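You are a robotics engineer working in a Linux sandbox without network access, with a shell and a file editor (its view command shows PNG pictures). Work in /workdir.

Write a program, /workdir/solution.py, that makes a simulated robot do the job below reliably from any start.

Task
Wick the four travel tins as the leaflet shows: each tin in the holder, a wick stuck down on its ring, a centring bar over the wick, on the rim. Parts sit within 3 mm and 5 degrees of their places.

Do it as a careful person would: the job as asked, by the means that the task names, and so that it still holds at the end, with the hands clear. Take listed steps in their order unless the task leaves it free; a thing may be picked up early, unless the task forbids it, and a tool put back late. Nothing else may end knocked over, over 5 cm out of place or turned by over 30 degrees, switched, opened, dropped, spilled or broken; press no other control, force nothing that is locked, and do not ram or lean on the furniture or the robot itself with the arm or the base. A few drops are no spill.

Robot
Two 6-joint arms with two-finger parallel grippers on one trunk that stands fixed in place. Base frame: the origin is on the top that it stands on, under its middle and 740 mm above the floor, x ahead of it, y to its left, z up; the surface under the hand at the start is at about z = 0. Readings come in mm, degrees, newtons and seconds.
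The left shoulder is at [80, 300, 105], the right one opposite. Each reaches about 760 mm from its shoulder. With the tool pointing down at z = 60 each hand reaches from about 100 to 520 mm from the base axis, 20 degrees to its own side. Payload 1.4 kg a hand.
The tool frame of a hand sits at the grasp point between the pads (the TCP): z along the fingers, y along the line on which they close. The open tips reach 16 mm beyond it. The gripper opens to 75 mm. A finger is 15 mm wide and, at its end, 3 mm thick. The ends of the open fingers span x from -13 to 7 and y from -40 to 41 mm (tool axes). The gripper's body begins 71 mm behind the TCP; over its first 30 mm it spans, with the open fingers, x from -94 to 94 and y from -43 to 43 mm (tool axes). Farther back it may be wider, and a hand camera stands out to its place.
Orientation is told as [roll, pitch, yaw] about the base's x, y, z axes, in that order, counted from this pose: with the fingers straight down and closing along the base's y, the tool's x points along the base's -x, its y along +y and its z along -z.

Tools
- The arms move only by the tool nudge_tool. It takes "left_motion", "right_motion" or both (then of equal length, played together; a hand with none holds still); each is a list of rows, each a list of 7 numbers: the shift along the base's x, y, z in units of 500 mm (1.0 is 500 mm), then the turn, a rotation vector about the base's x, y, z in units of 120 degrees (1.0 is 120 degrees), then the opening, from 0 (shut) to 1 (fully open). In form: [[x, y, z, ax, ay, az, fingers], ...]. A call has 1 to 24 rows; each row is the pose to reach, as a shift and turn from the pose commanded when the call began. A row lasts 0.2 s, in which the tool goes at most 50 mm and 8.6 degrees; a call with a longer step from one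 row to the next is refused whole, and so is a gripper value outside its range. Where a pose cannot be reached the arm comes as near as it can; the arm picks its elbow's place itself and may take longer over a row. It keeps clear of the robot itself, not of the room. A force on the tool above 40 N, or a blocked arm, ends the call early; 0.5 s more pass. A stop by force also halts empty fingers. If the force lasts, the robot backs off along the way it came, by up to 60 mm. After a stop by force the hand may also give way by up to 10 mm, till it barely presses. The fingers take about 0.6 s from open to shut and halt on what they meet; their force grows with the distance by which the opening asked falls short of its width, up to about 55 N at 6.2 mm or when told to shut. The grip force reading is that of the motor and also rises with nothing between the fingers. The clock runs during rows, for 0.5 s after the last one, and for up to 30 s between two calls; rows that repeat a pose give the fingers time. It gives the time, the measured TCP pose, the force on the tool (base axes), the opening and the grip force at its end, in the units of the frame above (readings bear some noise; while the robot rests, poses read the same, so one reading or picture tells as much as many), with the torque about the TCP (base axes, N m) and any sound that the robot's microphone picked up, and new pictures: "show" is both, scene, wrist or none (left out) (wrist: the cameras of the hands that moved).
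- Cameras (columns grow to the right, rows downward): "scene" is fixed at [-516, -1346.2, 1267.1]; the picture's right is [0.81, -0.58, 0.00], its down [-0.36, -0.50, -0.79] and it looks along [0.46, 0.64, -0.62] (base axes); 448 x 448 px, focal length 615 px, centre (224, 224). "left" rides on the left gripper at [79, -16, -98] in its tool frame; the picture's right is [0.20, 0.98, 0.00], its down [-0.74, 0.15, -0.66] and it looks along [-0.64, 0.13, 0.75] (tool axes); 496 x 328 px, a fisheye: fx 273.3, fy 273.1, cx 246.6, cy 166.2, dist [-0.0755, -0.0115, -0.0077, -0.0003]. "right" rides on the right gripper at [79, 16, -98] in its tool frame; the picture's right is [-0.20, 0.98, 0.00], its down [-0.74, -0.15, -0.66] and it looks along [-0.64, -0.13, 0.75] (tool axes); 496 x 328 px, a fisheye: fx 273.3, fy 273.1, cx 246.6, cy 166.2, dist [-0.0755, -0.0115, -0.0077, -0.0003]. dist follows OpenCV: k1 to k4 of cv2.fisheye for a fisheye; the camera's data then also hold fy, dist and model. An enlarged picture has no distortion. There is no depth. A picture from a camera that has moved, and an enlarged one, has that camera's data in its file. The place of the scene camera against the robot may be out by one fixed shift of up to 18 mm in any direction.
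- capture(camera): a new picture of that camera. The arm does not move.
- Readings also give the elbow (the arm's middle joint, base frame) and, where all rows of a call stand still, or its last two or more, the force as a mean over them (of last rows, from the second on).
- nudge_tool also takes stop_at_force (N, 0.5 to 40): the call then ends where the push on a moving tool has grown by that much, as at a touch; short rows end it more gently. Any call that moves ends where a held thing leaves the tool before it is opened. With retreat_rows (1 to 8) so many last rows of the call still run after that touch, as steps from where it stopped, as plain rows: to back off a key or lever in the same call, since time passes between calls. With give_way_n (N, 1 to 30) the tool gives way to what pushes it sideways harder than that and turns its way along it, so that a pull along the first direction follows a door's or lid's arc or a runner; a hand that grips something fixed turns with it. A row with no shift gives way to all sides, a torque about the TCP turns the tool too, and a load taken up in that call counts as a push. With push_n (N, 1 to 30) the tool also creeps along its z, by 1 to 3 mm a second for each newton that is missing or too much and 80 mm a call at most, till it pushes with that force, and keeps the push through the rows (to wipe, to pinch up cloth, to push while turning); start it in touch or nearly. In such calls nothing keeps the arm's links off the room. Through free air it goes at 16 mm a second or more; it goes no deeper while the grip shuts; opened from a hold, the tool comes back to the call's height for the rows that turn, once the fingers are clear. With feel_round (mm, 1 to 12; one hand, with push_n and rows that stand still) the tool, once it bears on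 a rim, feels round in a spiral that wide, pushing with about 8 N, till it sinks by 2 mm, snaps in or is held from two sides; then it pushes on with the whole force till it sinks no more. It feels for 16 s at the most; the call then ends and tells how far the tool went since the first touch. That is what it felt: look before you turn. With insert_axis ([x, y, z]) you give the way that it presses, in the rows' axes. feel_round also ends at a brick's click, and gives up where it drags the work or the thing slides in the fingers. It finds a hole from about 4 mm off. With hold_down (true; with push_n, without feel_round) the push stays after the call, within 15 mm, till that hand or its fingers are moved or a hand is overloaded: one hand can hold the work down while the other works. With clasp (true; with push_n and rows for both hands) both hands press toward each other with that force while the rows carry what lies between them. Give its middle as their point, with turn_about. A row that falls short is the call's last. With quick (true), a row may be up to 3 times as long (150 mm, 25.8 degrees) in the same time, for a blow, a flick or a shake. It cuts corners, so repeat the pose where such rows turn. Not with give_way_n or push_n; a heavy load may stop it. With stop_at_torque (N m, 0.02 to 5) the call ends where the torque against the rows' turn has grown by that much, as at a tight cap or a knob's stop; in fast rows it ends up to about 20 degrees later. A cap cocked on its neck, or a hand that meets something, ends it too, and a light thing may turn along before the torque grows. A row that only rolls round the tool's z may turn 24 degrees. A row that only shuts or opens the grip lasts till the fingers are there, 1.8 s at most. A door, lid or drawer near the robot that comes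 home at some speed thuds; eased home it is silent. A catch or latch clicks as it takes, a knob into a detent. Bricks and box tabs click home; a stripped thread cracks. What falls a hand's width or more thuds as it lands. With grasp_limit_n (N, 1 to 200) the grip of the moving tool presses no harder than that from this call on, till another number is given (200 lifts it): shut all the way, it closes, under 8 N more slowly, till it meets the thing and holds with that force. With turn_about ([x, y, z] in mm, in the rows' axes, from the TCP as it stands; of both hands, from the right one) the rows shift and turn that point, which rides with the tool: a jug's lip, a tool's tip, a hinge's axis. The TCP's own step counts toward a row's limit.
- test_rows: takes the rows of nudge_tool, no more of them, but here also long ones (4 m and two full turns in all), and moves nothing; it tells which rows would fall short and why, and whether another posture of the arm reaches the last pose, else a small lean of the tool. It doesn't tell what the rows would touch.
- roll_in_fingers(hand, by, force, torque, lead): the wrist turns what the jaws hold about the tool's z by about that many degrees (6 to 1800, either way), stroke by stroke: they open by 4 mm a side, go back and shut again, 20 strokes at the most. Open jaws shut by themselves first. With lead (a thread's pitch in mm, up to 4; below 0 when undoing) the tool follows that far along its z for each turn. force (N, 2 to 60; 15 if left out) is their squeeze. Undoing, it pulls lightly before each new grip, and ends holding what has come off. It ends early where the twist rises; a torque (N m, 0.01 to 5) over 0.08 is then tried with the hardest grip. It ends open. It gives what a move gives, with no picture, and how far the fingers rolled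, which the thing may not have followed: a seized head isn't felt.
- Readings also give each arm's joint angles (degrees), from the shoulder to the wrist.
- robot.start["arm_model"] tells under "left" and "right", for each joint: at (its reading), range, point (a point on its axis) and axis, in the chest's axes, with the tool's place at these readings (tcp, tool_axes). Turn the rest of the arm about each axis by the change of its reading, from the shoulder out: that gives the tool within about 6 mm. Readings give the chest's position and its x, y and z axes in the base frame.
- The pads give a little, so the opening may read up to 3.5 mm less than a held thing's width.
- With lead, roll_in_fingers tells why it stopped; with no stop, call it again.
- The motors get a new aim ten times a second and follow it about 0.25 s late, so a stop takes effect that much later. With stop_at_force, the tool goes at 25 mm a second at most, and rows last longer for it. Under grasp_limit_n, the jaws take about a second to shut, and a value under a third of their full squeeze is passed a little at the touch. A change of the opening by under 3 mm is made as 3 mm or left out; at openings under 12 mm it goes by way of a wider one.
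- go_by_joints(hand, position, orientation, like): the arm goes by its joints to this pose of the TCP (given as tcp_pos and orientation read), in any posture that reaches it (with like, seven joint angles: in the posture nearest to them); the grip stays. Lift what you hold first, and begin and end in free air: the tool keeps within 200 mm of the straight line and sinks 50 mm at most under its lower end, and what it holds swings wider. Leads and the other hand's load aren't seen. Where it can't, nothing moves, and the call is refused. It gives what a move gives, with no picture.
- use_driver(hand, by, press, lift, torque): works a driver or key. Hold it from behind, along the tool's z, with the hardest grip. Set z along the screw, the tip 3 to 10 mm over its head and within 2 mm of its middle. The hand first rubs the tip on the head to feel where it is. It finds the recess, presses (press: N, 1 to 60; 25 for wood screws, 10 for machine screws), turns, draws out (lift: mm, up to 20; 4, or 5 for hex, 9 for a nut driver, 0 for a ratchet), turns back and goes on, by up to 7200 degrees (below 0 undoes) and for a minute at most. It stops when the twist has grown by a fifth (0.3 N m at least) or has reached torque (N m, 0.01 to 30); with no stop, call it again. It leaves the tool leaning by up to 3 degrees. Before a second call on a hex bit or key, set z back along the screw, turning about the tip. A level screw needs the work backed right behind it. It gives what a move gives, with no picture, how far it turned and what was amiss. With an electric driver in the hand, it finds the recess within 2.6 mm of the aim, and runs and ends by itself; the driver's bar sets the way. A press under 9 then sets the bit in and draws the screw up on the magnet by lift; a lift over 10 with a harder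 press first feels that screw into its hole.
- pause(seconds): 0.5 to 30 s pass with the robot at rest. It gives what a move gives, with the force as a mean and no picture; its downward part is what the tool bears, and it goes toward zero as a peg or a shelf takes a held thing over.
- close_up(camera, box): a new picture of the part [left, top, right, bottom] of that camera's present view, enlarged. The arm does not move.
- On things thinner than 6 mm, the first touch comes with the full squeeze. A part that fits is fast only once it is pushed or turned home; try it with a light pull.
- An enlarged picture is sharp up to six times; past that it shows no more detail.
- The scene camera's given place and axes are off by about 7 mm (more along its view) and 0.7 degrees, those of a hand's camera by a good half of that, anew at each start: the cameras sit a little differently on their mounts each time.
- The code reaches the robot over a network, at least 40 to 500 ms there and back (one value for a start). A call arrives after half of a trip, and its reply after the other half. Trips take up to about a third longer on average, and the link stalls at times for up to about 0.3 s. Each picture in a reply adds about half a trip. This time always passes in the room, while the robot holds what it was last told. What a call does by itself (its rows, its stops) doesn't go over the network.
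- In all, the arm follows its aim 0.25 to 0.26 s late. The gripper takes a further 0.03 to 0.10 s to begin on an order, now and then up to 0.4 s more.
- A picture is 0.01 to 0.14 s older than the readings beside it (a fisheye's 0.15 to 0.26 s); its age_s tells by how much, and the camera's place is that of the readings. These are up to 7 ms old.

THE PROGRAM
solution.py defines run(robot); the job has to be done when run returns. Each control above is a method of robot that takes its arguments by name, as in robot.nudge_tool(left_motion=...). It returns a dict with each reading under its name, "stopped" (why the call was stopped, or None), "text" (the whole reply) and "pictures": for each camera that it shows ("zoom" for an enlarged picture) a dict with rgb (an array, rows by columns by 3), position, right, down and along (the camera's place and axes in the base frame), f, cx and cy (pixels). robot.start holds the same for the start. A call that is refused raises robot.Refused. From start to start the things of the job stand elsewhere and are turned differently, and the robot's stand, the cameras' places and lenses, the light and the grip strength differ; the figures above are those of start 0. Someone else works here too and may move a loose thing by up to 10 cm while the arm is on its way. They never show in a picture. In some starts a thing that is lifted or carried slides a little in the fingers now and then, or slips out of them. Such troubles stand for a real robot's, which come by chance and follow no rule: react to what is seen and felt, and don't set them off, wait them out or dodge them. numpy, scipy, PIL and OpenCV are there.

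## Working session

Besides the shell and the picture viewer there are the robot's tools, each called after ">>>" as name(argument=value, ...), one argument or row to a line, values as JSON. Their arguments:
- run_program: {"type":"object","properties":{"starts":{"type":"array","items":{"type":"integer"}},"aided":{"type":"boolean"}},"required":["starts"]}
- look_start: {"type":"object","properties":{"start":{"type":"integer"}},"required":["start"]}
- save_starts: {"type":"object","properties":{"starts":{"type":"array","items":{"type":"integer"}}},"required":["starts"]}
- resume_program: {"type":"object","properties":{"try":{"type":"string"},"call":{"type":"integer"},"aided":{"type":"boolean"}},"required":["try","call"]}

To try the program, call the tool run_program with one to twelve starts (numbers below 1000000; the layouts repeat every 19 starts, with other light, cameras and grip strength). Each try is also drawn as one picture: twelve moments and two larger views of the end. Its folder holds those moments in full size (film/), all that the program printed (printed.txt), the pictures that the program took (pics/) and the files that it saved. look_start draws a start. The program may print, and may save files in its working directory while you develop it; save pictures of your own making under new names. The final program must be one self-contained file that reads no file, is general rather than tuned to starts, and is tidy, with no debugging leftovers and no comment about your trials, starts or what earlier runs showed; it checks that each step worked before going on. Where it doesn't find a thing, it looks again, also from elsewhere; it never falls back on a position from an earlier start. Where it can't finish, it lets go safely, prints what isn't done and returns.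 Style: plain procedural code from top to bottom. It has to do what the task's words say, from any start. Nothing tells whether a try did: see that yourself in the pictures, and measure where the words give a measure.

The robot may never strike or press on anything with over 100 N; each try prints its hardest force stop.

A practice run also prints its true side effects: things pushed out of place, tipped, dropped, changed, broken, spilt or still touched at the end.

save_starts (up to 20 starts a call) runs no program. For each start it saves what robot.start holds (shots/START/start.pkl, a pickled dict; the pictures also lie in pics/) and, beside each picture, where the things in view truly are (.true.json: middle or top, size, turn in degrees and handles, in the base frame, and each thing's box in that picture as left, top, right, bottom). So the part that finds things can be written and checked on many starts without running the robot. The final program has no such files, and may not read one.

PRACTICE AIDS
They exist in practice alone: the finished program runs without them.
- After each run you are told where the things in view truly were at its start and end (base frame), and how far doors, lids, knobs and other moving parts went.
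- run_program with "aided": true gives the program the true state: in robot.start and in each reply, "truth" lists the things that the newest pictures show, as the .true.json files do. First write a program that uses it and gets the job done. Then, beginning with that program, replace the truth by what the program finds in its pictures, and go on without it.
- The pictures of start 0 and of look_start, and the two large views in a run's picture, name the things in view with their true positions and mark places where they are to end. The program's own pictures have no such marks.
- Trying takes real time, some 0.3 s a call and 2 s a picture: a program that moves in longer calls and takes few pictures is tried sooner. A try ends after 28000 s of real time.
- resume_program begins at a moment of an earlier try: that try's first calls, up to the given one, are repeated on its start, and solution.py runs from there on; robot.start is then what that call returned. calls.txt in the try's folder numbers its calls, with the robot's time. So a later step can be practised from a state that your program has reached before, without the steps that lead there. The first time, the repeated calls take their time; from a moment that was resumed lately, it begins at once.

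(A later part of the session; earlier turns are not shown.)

```bash
cd /workdir/dev; cat p1_base.py p2_edges.py
```

```text
from itertools import combinations, product

import cv2
import numpy as np
from scipy.ndimage import distance_transform_edt, gaussian_filter, map_coordinates
from scipy.optimize import linear_sum_assignment
from scipy.spatial.transform import Rotation

# Sizes of the parts, in mm.
HOLDER_TOP, POCKET_FLOOR, POCKET_RADIUS, POCKET_PITCH = 16.0, 6.0, 29.6, 90.0
TIN_RADIUS, TIN_HEIGHT, TIN_FLOOR, RING_INSIDE, RING_OUTSIDE = 29.25, 37.6, 4.0, 8.6, 10.05
WICK_LENGTH, WICK_RADIUS, TAB_RADIUS, TAB_TOP, PLATE_TOP = 90.0, 1.45, 7.7, 2.0, 6.0
BAR_HEIGHT, HUB_RADIUS, HOLE_RADIUS, ARM_LENGTH, ARM_HALF_WIDTH, ARM_TOP, LIP_DEPTH = 22.0, 9.0, 2.4, 35.5, 7.0, 9.0, 6.0

HANDS = ("left", "right")
JOINTS = [0, 1, 3, 4, 5, 6]
TOOL_DOWN = np.diag([-1.0, 1.0, -1.0])
FINGERTIP = (6.0, 39.0, 14.6)

WORLD = {}
ARMS = {}


class Setback(Exception):
    """A step did not work out."""


# ---------------------------------------------------------------- geometry

def turn(vector):
    """Rotation matrix of a rotation vector in degrees."""
    return Rotation.from_rotvec(vector, degrees=True).as_matrix()


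def turn_vector(matrix):
    return Rotation.from_matrix(matrix).as_rotvec(degrees=True)


def frame(position=(0, 0, 0), rotation=None):
    pose = np.eye(4)
    pose[:3, 3] = position
    if rotation is not None:
        pose[:3, :3] = rotation
    return pose


def inverse(pose):
    return frame(-pose[:3, :3].T @ pose[:3, 3], pose[:3, :3].T)


def apply(pose, points):
    return np.asarray(points, float) @ pose[:3, :3].T + pose[:3, 3]


def nudged(pose, change):
    """The pose shifted by change[:3] and turned about its own origin by change[3:6]."""
    return frame(pose[:3, 3] + change[:3], turn(change[3:6]) @ pose[:3, :3])


def shifted(pose, shift):
    return frame(pose[:3, 3] + shift, pose[:3, :3])


def difference(pose, other):
    """The change that leads from other to pose."""
    return np.r_[pose[:3, 3] - other[:3, 3], turn_vector(pose[:3, :3] @ other[:3, :3].T)]


def tool_pose(position, heading, tilt):
    """Fingers down, closing across the heading, their tips swung towards it by tilt."""
    return frame(position, turn([0, 0, heading]) @ turn([0, -tilt, 0]) @ TOOL_DOWN)


def wrap(angle, period=360.0):
    return (angle + period / 2) % period - period / 2


def bearing(vector):
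    return np.degrees(np.arctan2(vector[1], vector[0]))


def unit(vector):
    return vector / (np.linalg.norm(vector, axis=-1, keepdims=True) + 1e-12)


def squared_up(matrix):
    left, _, right = np.linalg.svd(matrix)
    return left @ right


# ---------------------------------------------------------------- the arms

def set_up_arm(hand):
    start = WORLD["robot"].start
    model = start["arm_model"][hand]
    chest = np.array(start["chest position"])
    side = 1.0 if hand == "right" else -1.0
    mount = squared_up([[-0.203 * side, -0.7385, -0.643], [0.9792, -0.153 * side, -0.1332 * side], [0, -0.6567, 0.7542]])
    points = np.array(model["point"])[JOINTS] + chest
    ARMS[hand] = {
        "at": np.array(model["at"])[JOINTS],
        "range": np.array(model["range"])[JOINTS],
        "points": points,
        "axes": unit(np.array(model["axis"])[JOINTS]),
        "tool": frame(model["tcp"] + chest, squared_up(np.array(model["tool_axes"]).T)),
        "base": points[0, :2],
        "nominal mount": frame([79, 16.3 * side, -98], mount),
        "mount": frame([79, 16.3 * side, -98], mount),
        "errors": USUAL_ERRORS,
        "spread": np.diag(ERROR_SIZES ** 2),
        "views": [],
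        "opening": 1.0,
        "held": None,
        "parked": False,
    }


def forward(hand, angles):
    """Tool poses, joint axes and joint points for rows of joint angles."""
    arm = ARMS[hand]
    angles = np.atleast_2d(angles)
    poses = np.tile(np.eye(4), (len(angles), 1, 1))
    axes, points = [], []
    for axis, point, change in zip(arm["axes"], arm["points"], (angles - arm["at"]).T):
        axes.append(poses[:, :3, :3] @ axis)
        points.append(poses[:, :3, :3] @ point + poses[:, :3, 3])
        step = np.tile(np.eye(4), (len(angles), 1, 1))
        step[:, :3, :3] = turn(change[:, None] * axis)
        step[:, :3, 3] = point - step[:, :3, :3] @ point
        poses = poses @ step
    return poses @ arm["tool"], np.stack(axes, 1), np.stack(points, 1)


def joint_angles(hand, poses):
    """Joint angles for tool poses, and whether they reach them."""
    arm = ARMS[hand]
    poses = np.asarray(poses).reshape(-1, 4, 4)
    wrist = poses[:, :3, 3] + poses[:, :3, :3] @ [-44, 0, -166]
    around = np.degrees(np.arctan2(wrist[:, 1] - arm["base"][1], wrist[:, 0] - arm["base"][0]))
    heading = np.degrees(np.arctan2(-poses[:, 0, 1], poses[:, 1, 1]))
    angles = np.tile([0.0, 20, 90, 60, 90, 0], (len(poses), 1))
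    angles[:, 0] = around * arm["axes"][0, 2]
    angles[:, 5] = wrap(heading - around) * np.sign(arm["axes"][0, 2]) * -1
    for _ in range(14):
        reached, axes, points = forward(hand, angles)
        twist = np.radians(turn_vector(poses[:, :3, :3] @ reached[:, :3, :3].transpose(0, 2, 1)))
        miss = np.c_[poses[:, :3, 3] - reached[:, :3, 3], 200 * twist]
        rates = np.concatenate([np.cross(axes, reached[:, None, :3, 3] - points), 200 * axes], 2)
        step = np.degrees(np.linalg.solve(rates @ rates.transpose(0, 2, 1) + 20 * np.eye(6), rates @ miss[..., None])[..., 0])
        angles += step / np.maximum(1, np.abs(step).max(1, keepdims=True) / 25)
        angles[:, 2] = np.maximum(angles[:, 2], 12)
    return angles, np.linalg.norm(miss, axis=1) < 1


def read_pose(hand):
    now = WORLD["now"]
    rotation = Rotation.from_euler("xyz", now[hand + "_orientation"], degrees=True).as_matrix()
    return frame(now[hand + "_tcp_pos"], rotation @ TOOL_DOWN)


def read_angles(hand):
    return np.array(WORLD["now"][hand + "_joint angles"])[JOINTS]


# The readings' errors: six joint offsets, three joints' sag, the arm's place and the camera's.
ERROR_SIZES = np.array([1.0, 1.0, 1.0, 3.0, 2.5, 4.0, 0.15, 0.25, 0.4,
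                        20.0, 20.0, 3.0, 0.1, 0.15, 2.5, 4.0, 4.0, 4.0, 0.25, 0.25, 0.25])
USUAL_ERRORS = np.r_[np.zeros(6), 0.05, 0.1, 0.4, np.zeros(12)]
VIEW_SCATTER = np.array([0.7, 0.7, 0.5, 0.12, 0.12, 0.15])


def joint_offsets(hand, angles, errors):
    """By how much the joints truly stand off their readings."""
    poses, axes, points = forward(hand, angles)
    weights = [(points[:, 1] + points[:, 2]) / 2, (points[:, 2] + points[:, 3]) / 2, points[:, 4],
               poses[:, :3, 3] + poses[:, :3, :3] @ [-40, 0, -120]]
    offsets = np.tile(errors[:6], (len(poses), 1))
    for joint in (1, 2, 3):
        for centre, mass in list(zip(weights, (1.2, 1.0, 0.6, 0.8)))[joint - 1:]:
            moment = np.cross(centre - points[:, joint], [0, 0, -0.00981 * mass])
            offsets[:, joint] += errors[5 + joint] * (moment * axes[:, joint]).sum(1)
    return offsets


def base_shift(hand, errors):
    base = frame([*ARMS[hand]["base"], 0])
    return nudged(base, errors[9:15]) @ inverse(base)


def correction(hand, angles, errors):
    """The transforms that take the read tool pose to the true one, for rows of joint angles."""
    return true_poses(hand, angles, errors) @ np.linalg.inv(forward(hand, angles)[0])


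def camera_mount(hand, errors):
    return nudged(ARMS[hand]["nominal mount"], errors[15:21])


def true_pose(hand):
    return correction(hand, read_angles(hand), ARMS[hand]["errors"])[0] @ read_pose(hand)


def true_poses(hand, angles, errors):
    return base_shift(hand, errors) @ forward(hand, angles + joint_offsets(hand, angles, errors))[0]


def base_of(hand):
    return apply(base_shift(hand, ARMS[hand]["errors"]), [*ARMS[hand]["base"], 0])


def posture(hand, poses):
    """Joint readings for true tool poses, and for each the degrees left to the nearest joint limit."""
    arm = ARMS[hand]
    angles, reached = joint_angles(hand, inverse(base_shift(hand, arm["errors"])) @ poses)
    angles -= joint_offsets(hand, angles, arm["errors"])
    margin = np.minimum(angles - arm["range"][:, 0], arm["range"][:, 1] - angles)
    margin[:, 2] = np.minimum(margin[:, 2], (angles[:, 2] - 28) / 2)
    return angles, np.where(reached, margin.min(1), -30)


def reading_for(hand, pose):
    """What the tool's pose has to read for the tool to be at this true pose."""
    return inverse(correction(hand, posture(hand, pose)[0], ARMS[hand]["errors"])[0]) @ pose


def model_cameras(hand, views, errors):
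    angles = np.array([view["angles"] for view in views])
    return correction(hand, angles, errors) @ np.array([view["read"] for view in views]) @ camera_mount(hand, errors)


def camera_rates(hand, views):
    """The modelled camera poses of the views, and how they change with each of the errors."""
    errors = ARMS[hand]["errors"]
    cameras = model_cameras(hand, views, errors)
    rates = np.zeros((len(views), 6, len(errors)))
    for k in range(len(errors)):
        moved = model_cameras(hand, views, errors + 0.01 * np.eye(len(errors))[k])
        rates[:, :3, k] = (moved[:, :3, 3] - cameras[:, :3, 3]) / 0.01
        rates[:, 3:, k] = turn_vector(moved[:, :3, :3] @ cameras[:, :3, :3].transpose(0, 2, 1)) / 0.01
    return cameras, rates


def calibrate(hand):
    """Fit the arm's errors to all views in which the holder told where the camera was."""
    arm = ARMS[hand]
    for _ in range(3):
        normal = np.diag(ERROR_SIZES ** -2.0)
        pull = normal @ (USUAL_ERRORS - arm["errors"])
        if arm["views"]:
            for view, camera, rates in zip(arm["views"], *camera_rates(hand, arm["views"])):
                weight = np.linalg.inv(view["spread"] + np.diag(VIEW_SCATTER ** 2))
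                miss = difference(view["camera"], camera)
                weight = weight / (1 + (miss @ weight @ miss / 30 if view.get("used") else 0))
                normal += rates.T @ weight @ rates
                pull += rates.T @ weight @ miss
                view["used"] = True
        if "tips" in arm:
            def tip_places(errors):
                return apply(inverse(camera_mount(hand, errors)), fingertips()).ravel()
            rates = np.array([tip_places(arm["errors"] + step) - tip_places(arm["errors"] - step)
                              for step in 0.01 * np.eye(len(pull))]).T / 0.02
            normal += rates.T @ rates / 0.1
            pull += rates.T @ (arm["tips"].ravel() - tip_places(arm["errors"])) / 0.1
        arm["spread"] = np.linalg.inv(normal)
        arm["errors"] = arm["errors"] + arm["spread"] @ pull
    arm["mount"] = camera_mount(hand, arm["errors"])


def fingertips():
    return np.array([FINGERTIP, FINGERTIP]) * [[1, -1, 1], [1, 1, 1]]


def call(name, **arguments):
    """Use one of the robot's controls and keep its readings."""
    robot = WORLD["robot"]
    try:
        reply = getattr(robot, name)(**arguments)
    except robot.Refused as refusal:
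        raise Setback(f"{name} was refused ({refusal})") from refusal
    if "left_tcp_pos" in reply:
        WORLD["now"] = reply
    return reply


def play(hand, readings, **options):
    """One call that takes the tool's reading through these poses, from the one it has."""
    here = read_pose(hand)
    readings = [*between(here, readings[0], 48, 8.4)[:-1], *readings][:24]
    rows = [[*(change[:3] / 500), *(change[3:] / 120), ARMS[hand]["opening"]]
            for change in (difference(reading, here) for reading in readings)]
    reply = call("nudge_tool", **{hand + "_motion": np.round(rows, 6).tolist()}, **options)
    held = ARMS[hand]["held"]
    if held:
        before, held["pose"] = held["pose"], true_pose(hand) @ held["grip"]
        if not grips(hand, held["kind"]):
            back = (before - held["pose"])[:3, 3]
            held["pose"] = shifted(held["pose"], back * min(0.5, 60 / (np.linalg.norm(back) + 1)))
            ARMS[hand]["held"] = None
            raise Setback(f"the {held['kind']} slipped out of the fingers")
    if reply["stopped"] and "stop_at_force" not in options:
        raise Setback(f"the {hand} hand was stopped on its way")
    return reply


def grips(hand, kind):
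    """Whether the fingers stand as far apart as they do on such a thing."""
    least, most = KINDS[kind]["width"]
    return least < WORLD["now"][hand + "_opening"] < most


def between(start, goal, step, angle=7):
    """Poses on the straight way to the goal, at most step mm and angle degrees apart."""
    change = difference(goal, start)
    count = int(max(1, np.ceil(np.linalg.norm(change[:3]) / step), np.ceil(np.linalg.norm(change[3:]) / angle)))
    return [nudged(start, change * (k + 1) / count) for k in range(count)]


def follow(hand, readings, **options):
    while True:
        reply = play(hand, readings[:14], **options)
        readings = readings[14:]
        if reply["stopped"] or not len(readings):
            return reply


def move(hand, goal, step=30, **options):
    """Go straight to a true pose."""
    return follow(hand, between(read_pose(hand), reading_for(hand, goal), step), **options)


def settle(hand, goal, within=0.8):
    """Go to a true pose, and make up for what the soft joints fall short."""
    for _ in range(4):
        miss = difference(goal, true_pose(hand))
        if np.linalg.norm(miss * [1, 1, 0.4, 1, 1, 0.6]) < within:
            return
        move(hand, goal)


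def set_fingers(hand, width, **options):
    if ARMS[hand]["opening"] != width / 75:
        ARMS[hand]["opening"] = width / 75
        play(hand, [read_pose(hand)] * 2, **options)


# ---------------------------------------------------------------- pictures

def pixels(view, points):
    """Where points given in the camera's frame lie in the picture."""
    x, y, z = np.moveaxis(np.asarray(points, float), -1, 0)
    if view.get("model") == "fisheye":
        radius = np.hypot(x, y) + 1e-9
        angle = np.minimum(np.arctan2(radius, z), 1.3)
        scale = angle * np.polyval([*view["dist"][::-1], 1], angle ** 2) / radius
    else:
        scale = 1 / np.maximum(z, 1e-3)
    return np.stack([view["cx"] + view["f"] * scale * x, view["cy"] + view.get("fy", view["f"]) * scale * y], -1)


def project(view, points):
    return pixels(view, apply(inverse(view["camera"]), points))


def rays(view, places):
    """Unit directions in the camera's frame through places of the picture."""
    flat = (np.asarray(places, float) - [view["cx"], view["cy"]]) / [view["f"], view.get("fy", view["f"])]
    if view.get("model") != "fisheye":
        return unit(np.concatenate([flat, np.ones_like(flat[..., :1])], -1))
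    bent = angle = np.linalg.norm(flat, axis=-1, keepdims=True)
    for _ in range(8):
        angle = np.minimum(bent / np.polyval([*view["dist"][::-1], 1], angle ** 2), 1.3)
    return np.concatenate([np.sin(angle) * unit(flat), np.cos(angle)], -1)


def on_level(view, places, height):
    """The points at this height that the places of the picture show."""
    camera = view["camera"]
    ways = rays(view, places) @ camera[:3, :3].T
    return camera[:3, 3] + ways * (height - camera[2, 3]) / np.minimum(ways[..., 2:], -0.02)


def sample(image, places):
    return map_coordinates(image, [places[..., 1] - 0.5, places[..., 0] - 0.5], order=1, mode="nearest")


def in_picture(view, places, border=0):
    height, width = view["rgb"].shape[:2]
    return ((places > border) & (places < [width - border, height - border])).all(-1)


def as_view(hand, picture):
    view = dict(picture, hand=hand, angles=read_angles(hand), read=read_pose(hand), opening=WORLD["now"][hand + "_opening"])
    view["camera"] = true_pose(hand) @ ARMS[hand]["mount"]
    view["image"] = gaussian_filter(picture["rgb"].astype(np.float32), (0.6, 0.6, 0))
    return view


def look(hand):
    return as_view(hand, call("capture", camera=hand)["pictures"][hand])


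def look_closer(hand, points, border=8):
    """An enlarged picture that holds these points."""
    lens = WORLD["robot"].start["pictures"][hand]
    size = np.array(lens["rgb"].shape[1::-1])
    places = pixels(lens, apply(inverse(true_pose(hand) @ ARMS[hand]["mount"]), points))
    half = np.clip(np.ptp(places, axis=0).max() / 2 + border, 42, size[1] / 2 - 1)
    middle = np.clip((places.min(0) + places.max(0)) / 2, half, size - half)
    box = [int(value) for value in np.r_[middle - half, middle + half]]
    return as_view(hand, call("close_up", camera=hand, box=box)["pictures"]["zoom"])


# ---------------------------------------------------------------- fitting shapes to edges

# How an edge shows: colour weights, and whether it is a step down outwards or any step.
WOOD_EDGE = (0.8, 0.2, 0.0, "down")
HOLE_EDGE = (-0.8, -0.2, 0.0, "down")
RIM_EDGE = (0.0, 0.2, 0.8, "down")
LIGHT_EDGE = (0.33, 0.33, 0.33, "down")
DARK_EDGE = (-0.33, -0.33, -0.33, "down")
ORANGE_EDGE = (0.7, -0.9, 0.0, "down")
ANY_EDGE = (1.0, 1.0, 1.0, "any")


def circle(centre, radius, count, look_as):
    angle = (np.arange(count) + 0.5) * 2 * np.pi / count
    outward = np.c_[np.cos(angle), np.sin(angle), np.zeros(count)]
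    return centre + radius * outward, np.cross([0, 0, 1], outward), look_as


def line(start, end, count, look_as):
    start, end = np.array(start, float), np.array(end, float)
    share = (np.arange(count)[:, None] + 0.5) / count
    return start + share * (end - start), np.tile(unit(end - start), (count, 1)), look_as


def rectangle(half_x, half_y, height, spacing, look_as):
    corners = np.array([[half_x, -half_y, height], [half_x, half_y, height], [-half_x, half_y, height], [-half_x, -half_y, height]])
    return [line(a, b, int(np.linalg.norm(b - a) / spacing), look_as) for a, b in zip(corners, np.roll(corners, -1, 0))]


def only(edge, keep):
    return edge[0][keep], edge[1][keep], edge[2]


def outline_mask(view, bodies, grow=3):
    """Mask of the picture's parts that these convex sets of points cover."""
    mask = np.zeros(view["rgb"].shape[:2], np.uint8)
    for body in bodies:
        points = apply(inverse(view["camera"]), body)
        if points[:, 2].max() > 10:
            places = np.clip(pixels(view, points), -3000, 3000)
            cv2.fillConvexPoly(mask, cv2.convexHull(np.round(places - 0.5).astype(np.int32)), 1)
    return cv2.dilate(mask, np.ones((2 * grow + 1, 2 * grow + 1), np.uint8)) > 0


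def cylinder(radius, low, high, count=16):
    return np.vstack([circle([0, 0, z], radius, count, None)[0] for z in (low, high)])


def hand_mask(view):
    """Where the hand's own fingers and body, or the lens's rim, hide the room."""
    hand = view["hand"]
    tool = view["camera"] @ inverse(ARMS[hand]["mount"])
    half = view["opening"] / 2
    sections = [(16, -3, 6.5, 3), (-4, -13, 7.5, 8), (-30, -30, 9, 21), (-52, -45, 10, 32), (-71, -58, 10, 32)]
    bodies = []
    for side in (-1, 1):
        rings = [[(x, side * (half + y), z) for x in (back, front) for y in (0, thick)] for z, back, front, thick in sections]
        bodies += [apply(tool, a + b) for a, b in zip(rings, rings[1:])]
    bodies += [apply(tool, [(x, y, z) for x in (-60, 15) for y in (edge, edge + 20) for z in (-69, -95)]) for edge in range(-60, 60, 20)]
    mask = outline_mask(view, bodies, int(round(view["f"] / 130)))
    if view.get("model") == "fisheye":
        rows, columns = np.indices(mask.shape)
        mask |= np.hypot(columns - view["cx"], rows - view["cy"]) > 246
    return mask


def joined(edges):
    """The points, tangents and looks of all these edges."""
    looks = [edge[2] for edge in edges for _ in edge[0]]
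    return np.vstack([edge[0] for edge in edges]), np.vstack([edge[1] for edge in edges]), looks


def edges_in_picture(view, points, tangents):
    """For edge points in the camera's frame, their places and the directions along and across the edge."""
    places = pixels(view, points)
    along = unit(pixels(view, points + 0.1 * tangents) - places)
    return places, along, along[..., ::-1] * [-1, 1]


def colours_at(image, places):
    return np.stack([sample(image[..., channel], places) for channel in range(3)], -1)


def edge_strength(steps, looks):
    """How well colour steps, in one row for each edge point, fit the edges' looks."""
    weights, any_step = np.array([each[:3] for each in looks]), np.array([each[3] == "any" for each in looks])
    return np.where(any_step[:, None], np.linalg.norm(steps, axis=-1) / 1.7, (steps * weights[:, None]).sum(-1))


def rough_fits(view, edges, poses, blur):
    """How near the edges come to those of the blurred picture, at each of many poses in the camera's frame."""
    points, tangents, looks = joined(edges)
    turns = poses[:, :3, :3].transpose(0, 2, 1)
    places, _, outward = edges_in_picture(view, points @ turns + poses[:, None, :3, 3], tangents @ turns)
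    image = cv2.GaussianBlur(view["image"], (0, 0), blur)
    steps = colours_at(image, places - blur * outward) - colours_at(image, places + blur * outward)
    return np.tanh(abs(edge_strength(steps.transpose(1, 0, 2), looks)) / (0.25 * image.mean())).mean(0)


def find_edges(view, points, tangents, looks, reach, hidden):
    """For each model point (in the camera's frame), the picture's edge nearest across it."""
    places, along, outward = edges_in_picture(view, points, tangents)
    offsets = np.arange(-reach - 2, reach + 2.01, 0.5)
    grid = places[:, None] + outward[:, None] * offsets[:, None]
    profile = sum(colours_at(view["image"], grid + k * along[:, None]) for k in (-1.2, 0, 1.2)) / 3
    response = edge_strength(profile[:, 2:-6] - profile[:, 6:-2], looks)
    offsets = offsets[4:-4]
    peak = np.zeros(response.shape, bool)
    peak[:, 1:-1] = (response[:, 1:-1] >= response[:, :-2]) & (response[:, 1:-1] > response[:, 2:])
    peak &= sample(hidden.astype(np.uint8), grid[:, 4:-4]) == 0
    best = np.clip(np.where(peak, response * np.exp(-0.7 * (offsets / reach) ** 2), 0).argmax(1), 1, len(offsets) - 2)
    rows = np.arange(len(points))
    before, at, after = (response[rows, best + k] for k in (-1, 0, 1))
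    offset = offsets[best] + 0.25 * np.clip((before - after) / np.minimum(before - 2 * at + after, -1e-6), -1, 1)
    visible = in_picture(view, places, 4) & (points[:, 2] > 10) & (sample(hidden.astype(np.uint8), places) == 0)
    found = visible & peak[rows, best] & (at > 2 + 0.04 * profile.mean((1, 2)))
    return places + outward * offset[:, None], outward, found, visible


def fit_shape(view, edges, placing, spread, reaches, hidden, start=None, noise=1.2):
    """Find the parameters with which placing(parameters) puts the edges, in the camera's frame, on those of the picture.

    spread is the parameters' covariance beforehand. Gives the parameters, the information that the picture adds,
    the number of edge points that agree and their share of the visible ones."""
    points, tangents, looks = joined(edges)
    prior = np.linalg.inv(spread)
    values = np.zeros(len(prior)) if start is None else np.array(start, float)
    for reach in reaches:
        pose = placing(values)
        targets, outward, found, visible = find_edges(view, apply(pose, points), tangents @ pose[:3, :3].T, looks, reach, hidden)

        def misses(values):
            return ((pixels(view, apply(placing(values), points[found])) - targets[found]) * outward[found]).sum(1)

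        rates = np.array([misses(values + step) - misses(values) for step in 0.01 * np.eye(len(values))]).T / 0.01
        for scale in (reach / 2, reach / 3, reach / 4, reach / 5):
            miss = misses(values)
            weight = 1 / (1 + (miss / max(scale, 0.5)) ** 2) ** 2 / noise ** 2
            information = rates.T @ (rates * weight[:, None])
            values = values - np.linalg.solve(information + prior, rates.T @ (weight * miss) + prior @ values)
    agree = int((np.abs(misses(values)) < max(0.8, 0.3 * view["f"] / np.linalg.norm(placing(values)[:3, 3]))).sum())
    return values, information, agree, agree / max(visible.sum(), 1)


def pocket(index):
    """Middle of a pocket, on the table's level."""
    return apply(WORLD["holder"], [0, (index - 1.5) * POCKET_PITCH, 0])


def holder_edges():
    edges = rectangle(45, 195, HOLDER_TOP, 6, WOOD_EDGE)
    edges += [circle([32 * a, 182 * b, HOLDER_TOP + 0.3], 3.9, 8, ANY_EDGE) for a in (-1, 1) for b in (-1, 1)]
    for index in range(4):
        if not in_pocket(index):
            edges.append(circle([0, (index - 1.5) * POCKET_PITCH, HOLDER_TOP], POCKET_RADIUS, 40, HOLE_EDGE))
    return edges


def update_camera(view):
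    view["camera"] = model_cameras(view["hand"], [view], ARMS[view["hand"]]["errors"])[0]


def learn_from(view, change, spread):
    """Learn the arm's errors from a view whose camera was found off by a change, with this covariance."""
    sighting = {"angles": view["angles"], "read": view["read"], "camera": nudged(view["camera"], change), "spread": spread}
    ARMS[view["hand"]]["views"].append(sighting)
    calibrate(view["hand"])
    update_camera(view)


def sight_holder(view):
    """Find the holder's edges in a view and learn from them. Gives its pose as seen from there, or None."""
    hand = view["hand"]
    update_camera(view)
    hidden = hand_mask(view) | outline_mask(view, [body for thing in WORLD["things"] for body in bodies_of(thing)])
    rates = camera_rates(hand, [view])[1][0]
    spread = rates @ ARMS[hand]["spread"] @ rates.T + np.diag(VIEW_SCATTER ** 2)
    guess = view["camera"]

    def placing(change):
        return inverse(nudged(guess, change)) @ WORLD["holder"]

    doubt = view["f"] * (np.radians(np.sqrt(np.trace(spread[3:, 3:]))) + np.sqrt(np.trace(spread[:3, :3])) / 300)
    reaches = [reach for reach in (24, 16, 10) if reach < 3 * doubt] + [6, 4, 3, 2, 2]
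    starts = np.random.default_rng(0).multivariate_normal(np.zeros(6), spread, int(min(doubt // 2, 14)))
    fits = [fit_shape(view, holder_edges(), placing, spread, reaches, hidden, start) for start in [None, *starts]]
    change, information, agree, share = max(fits, key=lambda fit: fit[2])
    if share < 0.65 or agree < (130 if doubt > 10 else 50):
        return None
    own_spread = np.linalg.inv(information + 1e-4 * np.eye(6))
    own_change = own_spread @ (information + np.linalg.inv(spread)) @ change
    learn_from(view, own_change, own_spread)
    return view["camera"] @ placing(change)


def find_fingertips(hand, views):
    """Where the open fingers' tips lie in the camera's frame, from the mean of several pictures."""
    view, mount = views[0], ARMS[hand]["nominal mount"]
    mean = np.mean([each["rgb"] for each in views], 0).max(2).astype(np.float32)
    places = []
    for tip in apply(inverse(mount), fingertips()):
        corner = (pixels(view, tip) - [32, 28]).astype(int)
        patch = cv2.resize(mean[corner[1]:corner[1] + 72, corner[0]:corner[0] + 64], None, fx=6, fy=6, interpolation=cv2.INTER_CUBIC)
        threshold = np.percentile(patch, [8, 45]).mean()
        for _ in range(2):
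            _, labels, stats, _ = cv2.connectedComponentsWithStats((patch < threshold).astype(np.uint8))
            rows, columns = np.nonzero(labels == 1 + stats[1:, 4].argmax())
            top = rows < rows.min() + 15
            x, y = int(columns[top].mean()), int(rows[top].mean())
            threshold = np.percentile(patch[max(0, y - 36):y + 48, max(0, x - 36):x + 36], [8, 65]).mean()
        places.append(corner + (np.array([columns[top].mean(), rows[top].mean()]) + 0.5) / 6)
    ways = rays(view, places)
    across = mount[:3, :3].T @ [0, 2 * FINGERTIP[1], 0]
    lengths, miss = np.linalg.lstsq(np.c_[-ways[0], ways[1]], across, rcond=None)[:2]
    tips = ways * lengths[:, None]
    if miss[0] < 1.5 ** 2 and np.linalg.norm(apply(mount, tips) - fingertips(), axis=1).max() < 20:
        ARMS[hand]["tips"] = tips
```

```bash
cd /workdir/dev; cat p3_find.py p4_measure.py p4_tumbled.py
```

```text
# ---------------------------------------------------------------- finding things by colour

GREEN, GREY, WARM, REDNESS, LIGHT, SEEN = range(6)
TABLE_MIDDLE, TABLE_HALF = (300, 0), (440, 840)


def learn_table_colour(hand, views):
    colours = np.vstack([view["image"][~hand_mask(view)][::7] for view in views])
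    green = (colours[:, 1] > 1.1 * colours[:, 0]) & (colours[:, 1] > colours[:, 2]) & (colours[:, 1] > 25)
    ARMS[hand]["table colour"] = np.median(colours[green], 0)


def colour_classes(view):
    """Layers for the colours and the brightness, told against the table's, and for what the hand does not hide."""
    if "classes" not in view:
        logs = np.log((view["image"] + 3) / (ARMS[view["hand"]]["table colour"] + 3))
        light = logs[..., 1]
        red, blue = logs[..., 0] - light, logs[..., 2] - light
        seen = ~hand_mask(view)
        lit = logs.max(-1) > -0.55
        grey = (red < 0.53) & (blue > -0.21)
        layers = [(red < 0.17) & (light > -1.0), (red >= 0.17) & grey & lit, (red >= 0.17) & ~grey & lit,
                  np.clip(red, 0, 1) * lit, np.clip((light + 1) / 2.5, 0, 1), 1]
        view["classes"] = np.stack([layer * seen * 255 for layer in layers], -1).astype(np.uint8)
    return view["classes"]


def top_view(views, height, middle=TABLE_MIDDLE, half=TABLE_HALF, cell=2):
    """The places of a level grid, and the share of each colour that the views show there."""
    axes = [np.arange(centre - span, centre + span + 1, cell) for centre, span in zip(middle[:2], half)]
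    grid = np.stack(np.meshgrid(*axes, [height], indexing="ij"), -1)[:, :, 0].astype(np.float32)
    shares = np.zeros((*grid.shape[:2], 6), np.float32)
    for view in views:
        points = apply(inverse(view["camera"]), grid)
        places = (pixels(view, points) - 0.5).astype(np.float32)
        distance = np.linalg.norm(points, axis=-1)
        weight = (300 / distance) ** 5 * (points[..., 2] > 0.4 * distance)
        classes = colour_classes(view)
        shares += np.dstack([cv2.remap(classes[..., k:k + 3].copy(), places, None, cv2.INTER_LINEAR) for k in (0, 3)]) * weight[..., None] / 255
    return grid, shares / (shares[..., SEEN:] + 0.002)


def stencil(half_length, half_width, yaw, cell, round_ends=False):
    """A turned rectangle, or a disc, that sums to one."""
    reach = int(np.hypot(half_length, half_width) / cell) + 1
    x, y = np.mgrid[-reach:reach + 1, -reach:reach + 1] * cell
    along, across = turn([0, 0, -yaw])[:2, :2] @ [x.ravel(), y.ravel()]
    inside = half_length - np.hypot(along, across) if round_ends else np.minimum(half_length - abs(along), half_width - abs(across))
    return np.clip(inside / cell + 0.5, 0, 1).reshape(x.shape).astype(np.float32)


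def best_places(grid, scores, least, apart):
    """Poses at the peaks of score maps, one map for each yaw, the best first."""
    yaws = list(scores)
    stack = np.array([scores[yaw] for yaw in yaws])
    score, found = stack.max(0), []
    while score.max() > least and len(found) < 12:
        peak = np.unravel_index(score.argmax(), score.shape)
        found.append((float(score[peak]), frame([*grid[peak][:2], 0], turn([0, 0, yaws[stack[:, peak[0], peak[1]].argmax()]]))))
        score = np.where(np.linalg.norm(grid - grid[peak], axis=-1) < apart, 0, score)
    return found


def shape_means(shares, inside, outside, size, band, yaw, cell, round_ends=False):
    """At each place the mean of some layers within a shape, and of others in a band round it."""
    near, far = (stencil(size[0] + width, size[1] + width, yaw, cell, round_ends) for width in band)
    kernels = stencil(*size, yaw, cell, round_ends), far - np.pad(near, (len(far) - len(near)) // 2)
    means = []
    for layers, kernel in zip((inside, outside), kernels):
        part, seen = (cv2.filter2D(shares[..., chosen].sum(-1), -1, kernel / kernel.sum(), borderType=cv2.BORDER_CONSTANT)
                      for chosen in (layers, [SEEN]))
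        means.append(part / np.maximum(seen, 0.75))
    return np.array(means)


def spot_holder(views):
    grid, shares = top_view(views, HOLDER_TOP, cell=5)
    scores = {yaw: shape_means(shares, [GREY, WARM], [GREEN], (195, 45), (6, 26), yaw, 5).prod(0) for yaw in range(0, 180, 2)}
    return best_places(grid, scores, 0.5, 200)


def spot_tins(views, *window):
    grid, shares = top_view(views, TIN_HEIGHT, *window)
    score = shape_means(shares, [GREY], [GREEN, WARM], (27, 27), (4, 12), 0, 2, True).prod(0)
    return best_places(grid, {0: score}, 0.62, 50)


def spot_bars(views, *window):
    grid, shares = top_view(views, 10, *window)
    on_table = cv2.blur(shares[..., GREEN], (70, 70)) > 0.15
    scores = {}
    for yaw in range(0, 180, 6):
        bar, around = shape_means(shares, [REDNESS], [REDNESS], (34, 6), (5, 11), yaw, 2)
        scores[yaw] = (bar - around) * (bar > 0.5) * on_table
    return best_places(grid, scores, 0.38, 45)


def spot_plate(views, *window):
    grid, shares = top_view(views, PLATE_TOP, *window, cell=4)
    scores = {yaw: shape_means(shares, [GREY, WARM], [GREEN], (98, 28), (4, 12), yaw, 4).prod(0) for yaw in range(0, 180, 3)}
    return best_places(grid, scores, 0.62, 150)


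def spot_wicks(views, *window):
    grid, shares = top_view(views, PLATE_TOP + 1, *window)
    tab, around = shape_means(shares, [LIGHT], [LIGHT], (6, 6), (3, 8), 0, 2, True)
    on_plate = shape_means(shares, [GREY, WARM], [GREY, WARM], (6, 6), (3, 8), 0, 2, True).prod(0)
    on_plate *= (abs(apply(inverse(WORLD["plate"]), grid)[..., :2]) < (92, 22)).all(-1)
    return best_places(grid, {0: (around - tab) * 5 * on_plate ** 4}, 0.22, 25)


# ---------------------------------------------------------------- measuring things closely

def tin_edges(eye):
    """The edges of a tin that an eye at this place of the tin's frame sees."""
    rim = circle([0, 0, TIN_HEIGHT], TIN_RADIUS, 96, RIM_EDGE)
    far = unit(rim[0][:, :2]) @ unit(eye[:2]) < -0.7
    edges = [only(rim, ~far), (*only(rim, far)[:2], ANY_EDGE)]
    for ring in (circle([0, 0, TIN_FLOOR], RING_OUTSIDE, 32, DARK_EDGE), circle([0, 0, TIN_FLOOR], RING_INSIDE, 32, LIGHT_EDGE)):
        edges.append(only(ring, np.hypot(*seen_at(eye, ring[0], TIN_HEIGHT).T[:2]) < TIN_RADIUS - 2))
    return edges


def flank_edges(eye, radius, low, high, count, look_as):
    """The two sides of an upright rod."""
    side = radius * unit(np.cross([0, 0, 1], eye))
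    return [line(side + [0, 0, low], side + [0, 0, high], count, look_as), line([0, 0, high] - side, [0, 0, low] - side, count, look_as)]


def tip_edge(eye):
    """The rounded end of a wick."""
    centre = np.array([0, 0, WICK_LENGTH - WICK_RADIUS])
    side = unit(np.cross([0, 0, 1], eye - centre))
    up = np.cross(unit(eye - centre), side)
    angle = np.linspace(-0.8, 0.8, 7)[:, None]
    return centre + WICK_RADIUS * (up * np.cos(angle) + side * np.sin(angle)), side * np.cos(angle) - up * np.sin(angle), ANY_EDGE


def wick_edges(eye):
    tab = circle([0, 0, TAB_TOP], TAB_RADIUS, 64, ANY_EDGE)
    facing = unit(tab[0][:, :2]) @ unit(eye[:2])
    return [only(tab, (facing < 0.5) & (facing > -0.95)), tip_edge(eye), *flank_edges(eye, WICK_RADIUS, 10, WICK_LENGTH - 4, 24, ANY_EDGE)]


def seen_at(eye, points, height):
    """Where the lines of sight through these points pass a height."""
    return points + (eye - points) * (height - points[:, 2:]) / (eye[2] - points[:, 2:])


def bar_edges(eye):
    """The outline of a bar, and the top of its hub."""
    top = circle([0, 0, BAR_HEIGHT], HUB_RADIUS, 40, ANY_EDGE)
    far = top[0][:, :2] @ eye[:2] < HUB_RADIUS ** 2
    edges = [only(top, ~far & (np.arange(40) % 2 == 0)), circle([0, 0, BAR_HEIGHT], HOLE_RADIUS, 10, DARK_EDGE)]
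    for edge in [(*only(top, far)[:2], ORANGE_EDGE), *flank_edges(eye, HUB_RADIUS, ARM_TOP, BAR_HEIGHT, 6, ORANGE_EDGE)]:
        edges.append(only(edge, abs(seen_at(eye, edge[0], ARM_TOP - 1)[:, 1]) > ARM_HALF_WIDTH + 2))
    for points, tangents, look_as in rectangle(ARM_LENGTH, ARM_HALF_WIDTH, ARM_TOP, 1.6, ORANGE_EDGE):
        facing = (eye - points[0]) @ np.cross(tangents[0], [0, 0, 1])
        if facing > 0 and abs(tangents[0, 1]) > 0.5:
            points[:, 2] = 0
        elif facing > 10:
            look_as = WOOD_EDGE
        hub = np.min([np.hypot(*seen_at(eye, points, height).T[:2]) for height in np.linspace(ARM_TOP, BAR_HEIGHT, 6)], 0)
        edges.append(only((points, tangents, look_as), hub > HUB_RADIUS + 2))
    return edges


def box(half_x, half_y, low, high):
    return np.array([(a * half_x, b * half_y, z) for a in (-1, 0, 1) for b in (-1, 1) for z in (low, high)])


# For each kind of thing: its edges and convex bodies; the blocks that it fills (half length, half width, rounding, height);
# the opening to take it with and the widths read on it; the height of the fingertips on it and the tool's best tilt;
# the turn that leaves it the same; its height in a pocket; and the gaps over that place to arrive at, to aim from and to be in by.
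KINDS = {
    "tin": {"edges": tin_edges, "spot": spot_tins, "bodies": [cylinder(TIN_RADIUS, 0, TIN_HEIGHT)],
            "blocks": [(0, 0, TIN_RADIUS, TIN_HEIGHT)], "opening": 75, "width": (50, 61), "tips": 15, "tilt": 5,
            "period": 15, "seat": POCKET_FLOOR, "gaps": (52, 17, 9)},
    "wick": {"edges": wick_edges, "spot": spot_wicks,
             "bodies": [cylinder(TAB_RADIUS, 0, TAB_TOP, 8), *(cylinder(WICK_RADIUS, z, z + 22, 3) for z in (0, 34, 68))],
             "blocks": [(0, 0, 3, WICK_LENGTH)], "opening": 24, "width": (0.6, 4), "tips": 53, "tilt": 11,
             "period": 15, "seat": POCKET_FLOOR + TIN_FLOOR, "gaps": (55, 8, 0)},
    "bar": {"edges": bar_edges, "spot": spot_bars,
            "bodies": [box(ARM_LENGTH, ARM_HALF_WIDTH, 0, ARM_TOP), cylinder(HUB_RADIUS, 0, BAR_HEIGHT, 8)],
            "blocks": [(ARM_LENGTH, ARM_HALF_WIDTH, 0, ARM_TOP), (0, 0, HUB_RADIUS, BAR_HEIGHT)], "opening": 36, "width": (14.5, 20),
            "tips": 4.5, "tilt": 5, "period": 180, "seat": POCKET_FLOOR + TIN_HEIGHT - LIP_DEPTH, "gaps": (72, 13, 5)},
}


def bodies_of(thing):
    return [apply(thing["pose"], body) for body in KINDS[thing["kind"]]["bodies"]]


def in_pocket(index):
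    """The things that have been put in a pocket, by their kind."""
    return {thing["kind"]: thing for thing in WORLD["things"] if thing["pocket"] == index}


def measure(view, kind, guess, sizes, bodies=(), pivot=None):
    """A thing's pose in a view and the share of its edges found, from a guess and the doubt in it (mm and degrees, about a pivot)."""
    pivot = frame(guess[:3, 3]) if pivot is None else pivot
    to_pivot, from_pivot = inverse(view["camera"]) @ pivot, inverse(pivot) @ guess

    def placing(change):
        return to_pivot @ frame(change[:3], turn(change[3:])) @ from_pivot

    def edges_at(change):
        return KINDS[kind]["edges"](inverse(placing(change))[:3, 3])

    hidden = hand_mask(view) | outline_mask(view, bodies)
    scale = view["f"] / np.linalg.norm(placing(np.zeros(6))[:3, 3])
    starts = np.random.default_rng(0).normal(size=(int(60 * sizes[0] ** 2), 6)) * sizes
    rough = rough_fits(view, edges_at(np.zeros(6)), np.array([placing(start) for start in starts]), 1.2 * scale)
    reaches = [max(3, round(scale * reach)) for reach in (2.5, 1.6, 1, 0.7, 0.5, 0.5)]
    fits = [fit_shape(view, edges_at(start), placing, np.diag(np.square(sizes)), reaches, hidden, start)
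            for start in [np.zeros(6), *starts[np.argsort(-rough)[:4]]]]
    change, _, agree, share = max(fits, key=lambda fit: fit[2])
    return view["camera"] @ placing(change), share if agree >= 25 else 0


# ---------------------------------------------------------------- finding things however they lie

# Each kind as rods (radius, from z, to z), hollows of the same form, and bricks (lower and upper corner).
SHAPES = {
    "tin": {"rods": [(TIN_RADIUS, 0, TIN_HEIGHT)], "hollows": [(TIN_RADIUS - 2, TIN_FLOOR, 60), (RING_INSIDE + 0.7, TIN_FLOOR, 60)], "bricks": []},
    "wick": {"rods": [(TAB_RADIUS, 0.5, 1.5), (WICK_RADIUS, TAB_TOP, WICK_LENGTH)], "hollows": [], "bricks": []},
    "bar": {"rods": [(HUB_RADIUS, LIP_DEPTH, BAR_HEIGHT)], "hollows": [(HOLE_RADIUS, BAR_HEIGHT, 60), (6.3, LIP_DEPTH, LIP_DEPTH)],
            "bricks": [((-ARM_LENGTH, -ARM_HALF_WIDTH, LIP_DEPTH), (ARM_LENGTH, ARM_HALF_WIDTH, ARM_TOP)),
                       *(((x, -ARM_HALF_WIDTH, 0), (x + 3, ARM_HALF_WIDTH, ARM_TOP)) for x in (-ARM_LENGTH, ARM_LENGTH - 3))]},
}
SIGHTS = unit(np.array([(np.sqrt(1 - z * z) * np.cos(2.4 * k), np.sqrt(1 - z * z) * np.sin(2.4 * k), z)
                        for k, z in enumerate(np.linspace(-0.998, 0.998, 400))]))


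def is_solid(shape, points):
    """Which points lie well inside a shape."""
    radius, z = np.hypot(points[..., 0], points[..., 1]), points[..., 2]
    solid = np.zeros(z.shape, bool)
    for size, low, high in shape["rods"]:
        solid |= (radius < size - 0.2) & (z > low + 0.2) & (z < high - 0.2)
    for low, high in shape["bricks"]:
        solid |= ((points > np.add(low, 0.2)) & (points < np.add(high, -0.2))).all(-1)
    for size, low, high in shape["hollows"]:
        solid &= (radius > size + 0.2) | (z < low - 0.2) | (z > high)
    return solid


def outlines(kind):
    """For each direction of sight, evenly chosen points of a kind's visible edges, and their tangents."""
    shape = SHAPES[kind]
    if "outlines" not in shape:
        ends = [(size, z) for size, *heights in shape["rods"] for z in heights] + [hollow[:2] for hollow in shape["hollows"]]
        edges = [circle([0, 0, z], size, int(5 * size ** 0.7), None) for size, z in ends]
        for corners in (np.array(list(product(*zip(*brick)))) for brick in shape["bricks"]):
            edges += [line(a, b, int(np.linalg.norm(b - a) / 3), None) for a, b in combinations(corners, 2) if (a != b).sum() == 1]
        shape["outlines"] = []
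        for eye in 250 * SIGHTS:
            flanks = [edge for rod in shape["rods"] for edge in flank_edges(eye, *rod, int((rod[2] - rod[1]) / 2.5), None)]
            points, tangents, _ = joined(edges + flanks)
            hidden = is_solid(shape, points + unit(eye - points) * np.arange(0, 72, 1.2)[:, None, None]).any(0)
            chosen = np.flatnonzero(~hidden)[np.linspace(0, (~hidden).sum() - 1, 64).astype(int)]
            shape["outlines"].append((points[chosen], tangents[chosen]))
        shape["outlines"] = np.array(shape["outlines"], np.float32)
    return shape["outlines"]


def outline_places(view, kind, poses, stride=1):
    """Where the edges of a thing at each of these poses lie in a picture, and their directions as doubled angles."""
    poses = (inverse(view["camera"]) @ poses).astype(np.float32)
    eyes = -np.einsum("nij,ni->nj", poses[:, :3, :3], poses[:, :3, 3])
    edges = outlines(kind)[(eyes @ SIGHTS.T).argmax(1), :, ::stride] @ poses[:, None, :3, :3].transpose(0, 1, 3, 2)
    points = edges[:, 0] + poses[:, None, :3, 3]
    places = pixels(view, points)
    along = (pixels(view, points + edges[:, 1]) - places) @ [1, 1j]
    return places, along ** 2 / (abs(along) ** 2 + 1e-9)


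def strange_edges(view, kind, scale):
    """The picture's edges, as doubled angles, without those of the things that are known; and where it can show any."""
    logs = np.log(view["image"] + 10)
    field = -np.square(cv2.Sobel(logs, -1, 1, 0) + 1j * cv2.Sobel(logs, -1, 0, 1)).mean(-1)
    field *= np.tanh(abs(field) / 0.12) / (abs(field) + 1e-9)
    plate = rectangle(100, 30, PLATE_TOP, 1, None) + rectangle(97, 27, PLATE_TOP, 1, None) + rectangle(100, 30, 0, 1, None)
    known = [project(view, apply(WORLD["plate"], joined(plate)[0])), project(view, apply(WORLD["holder"], joined(holder_edges())[0]))]
    known += [outline_places(view, thing["kind"], thing["pose"][None])[0][0] for thing in WORLD["things"]]
    explained = np.zeros(field.shape, np.uint8)
    for place in np.clip(np.vstack(known), -999, 999):
        cv2.circle(explained, (int(place[0]), int(place[1])), int(3.2 * scale), 1, -1)
    usable = ~hand_mask(view) & (explained == 0)
    logs = np.log((view["image"] + 3) / (ARMS[view["hand"]]["table colour"] + 3))
    orange = cv2.dilate((logs[..., 0] - logs[..., 1] > ORANGE).astype(np.uint8), np.ones((5, 5), np.uint8)) > 0
    return field * usable * (orange == (kind == "bar")), usable


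ORANGE = 1.0


def blurred(field, blur):
    parts = cv2.GaussianBlur(np.dstack([field.real, field.imag]).astype(np.float32), (0, 0), blur) * np.hypot(1, blur)
    field = parts @ [1, 1j]
    return np.pad(field / np.maximum(1, abs(field)), 1)


def looked_up(image, places):
    """The values of a padded picture at these places."""
    columns, rows = np.moveaxis(np.clip(places + 1, 0, np.array(image.shape[::-1]) - 1).astype(np.int32), -1, 0)
    return image[rows, columns]


def agreement(views, fields, kind, poses, stride):
    """For each pose, how well the thing's edges run along those of the pictures."""
    scores = []
    for view, field in zip(views, fields):
        places, directions = outline_places(view, kind, poses, stride)
        scores.append((looked_up(field, places) * directions.conj()).real.mean(1))
    return np.mean(scores, 0)


def climb(views, kind, poses, blurs):
    """Shake many poses, ever more finely, towards the pictures' edges. Gives the best one and its agreement."""
    rng = np.random.default_rng(0)
    body = np.vstack(KINDS[kind]["bodies"])
    middle = (body.min(0) + body.max(0)) / 2
    size = np.linalg.norm(body - middle, axis=1).max()
    scales = [view["f"] / np.linalg.norm(poses[:, :3, 3].mean(0) - view["camera"][:3, 3]) for view in views]
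    edges = [strange_edges(view, kind, scale) for view, scale in zip(views, scales)]
    count = 400
    for blur in blurs:
        fields = [blurred(field, blur * scale) for (field, _), scale in zip(edges, scales)]
        stride = 2 if blur > 2 else 1
        scores = np.concatenate([agreement(views, fields, kind, part, stride) for part in np.array_split(poses, len(poses) // 5000 + 1)])
        best = np.argsort(-scores)[:count]
        poses, scores = poses[best], scores[best]
        for _ in range(4):
            tries = 2400 // len(poses)
            changes = np.tile(np.eye(4), (tries * len(poses), 1, 1))
            steps = rng.normal(size=(len(changes), 6)) * blur * rng.choice([0.3, 0.7, 2], (len(changes), 6), p=[0.5, 0.4, 0.1])
            flips = np.eye(3)[0] * rng.choice([0, 90, 180, 270], (len(changes), 1), p=[0.85, 0.05, 0.05, 0.05])
            changes[:, :3, :3] = turn(np.degrees(steps[:, 3:] / size * [2 if kind == "bar" else 1, 1, 1])) @ turn(flips)
            changes[:, :3, 3] = steps[:, :3] + middle - changes[:, :3, :3] @ middle
            shaken = np.repeat(poses, tries, 0) @ changes
            gains = agreement(views, fields, kind, shaken, stride).reshape(len(poses), tries)
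            better = gains.max(1) > scores
            poses[better] = shaken.reshape(len(poses), tries, 4, 4)[np.arange(len(poses)), gains.argmax(1)][better]
            scores = np.maximum(scores, gains.max(1))
        count = max(count // 2, 20)
    return poses[scores.argmax()], scores.max()


def find_lying(views, kind, place, reach):
    """The pose of a thing within a reach of a place, however it lies, and how well the pictures agree."""
    rng = np.random.default_rng(0)
    count = 60000
    spots = np.r_[place[:2], 0] + rng.uniform(-reach, reach, (count, 3)) * [1, 1, 0]
    floor = ground(spots)
    lure = (from_map("clutter", spots) > -10) * 1.0
    for view in views:
        scale = view["f"] / np.linalg.norm(place - view["camera"][:3, 3])
        field, usable = strange_edges(view, kind, scale)
        density = np.where(hand_mask(view), 0.05, cv2.GaussianBlur(abs(field).astype(np.float32), (0, 0), 12 * scale) * scale)
        lure *= 0.01 + np.minimum(looked_up(np.pad(density, 1, constant_values=0.05), project(view, spots + (floor[:, None] + 15) * [0, 0, 1])), 0.1)
    chosen = rng.choice(count, count, p=lure / lure.sum())
    resting = np.array([turn([angle, 0, 0]) for angle in (0, 90, 180)])[rng.integers(3, size=count)]
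    turns = turn(rng.normal(size=(count, 3)) * rng.choice([2, 15, 60], (count, 1))) @ turn(rng.uniform(0, 360, (count, 1)) * [0, 0, 1]) @ resting
    body = np.vstack(KINDS[kind]["bodies"])
    poses = np.tile(np.eye(4), (count, 1, 1))
    poses[:, :3, :3] = turns
    poses[:, :3, 3] = spots[chosen] - turns @ (body.min(0) + body.max(0)) / 2
    poses[:, 2, 3] = floor[chosen] - (turns[:, 2] @ body.T).min(1) + rng.uniform(-1, 1, count) * rng.choice([0, 16], count)
    return climb(views, kind, poses, (4, 3, 2.2, 1.6, 1.2, 0.9))
```

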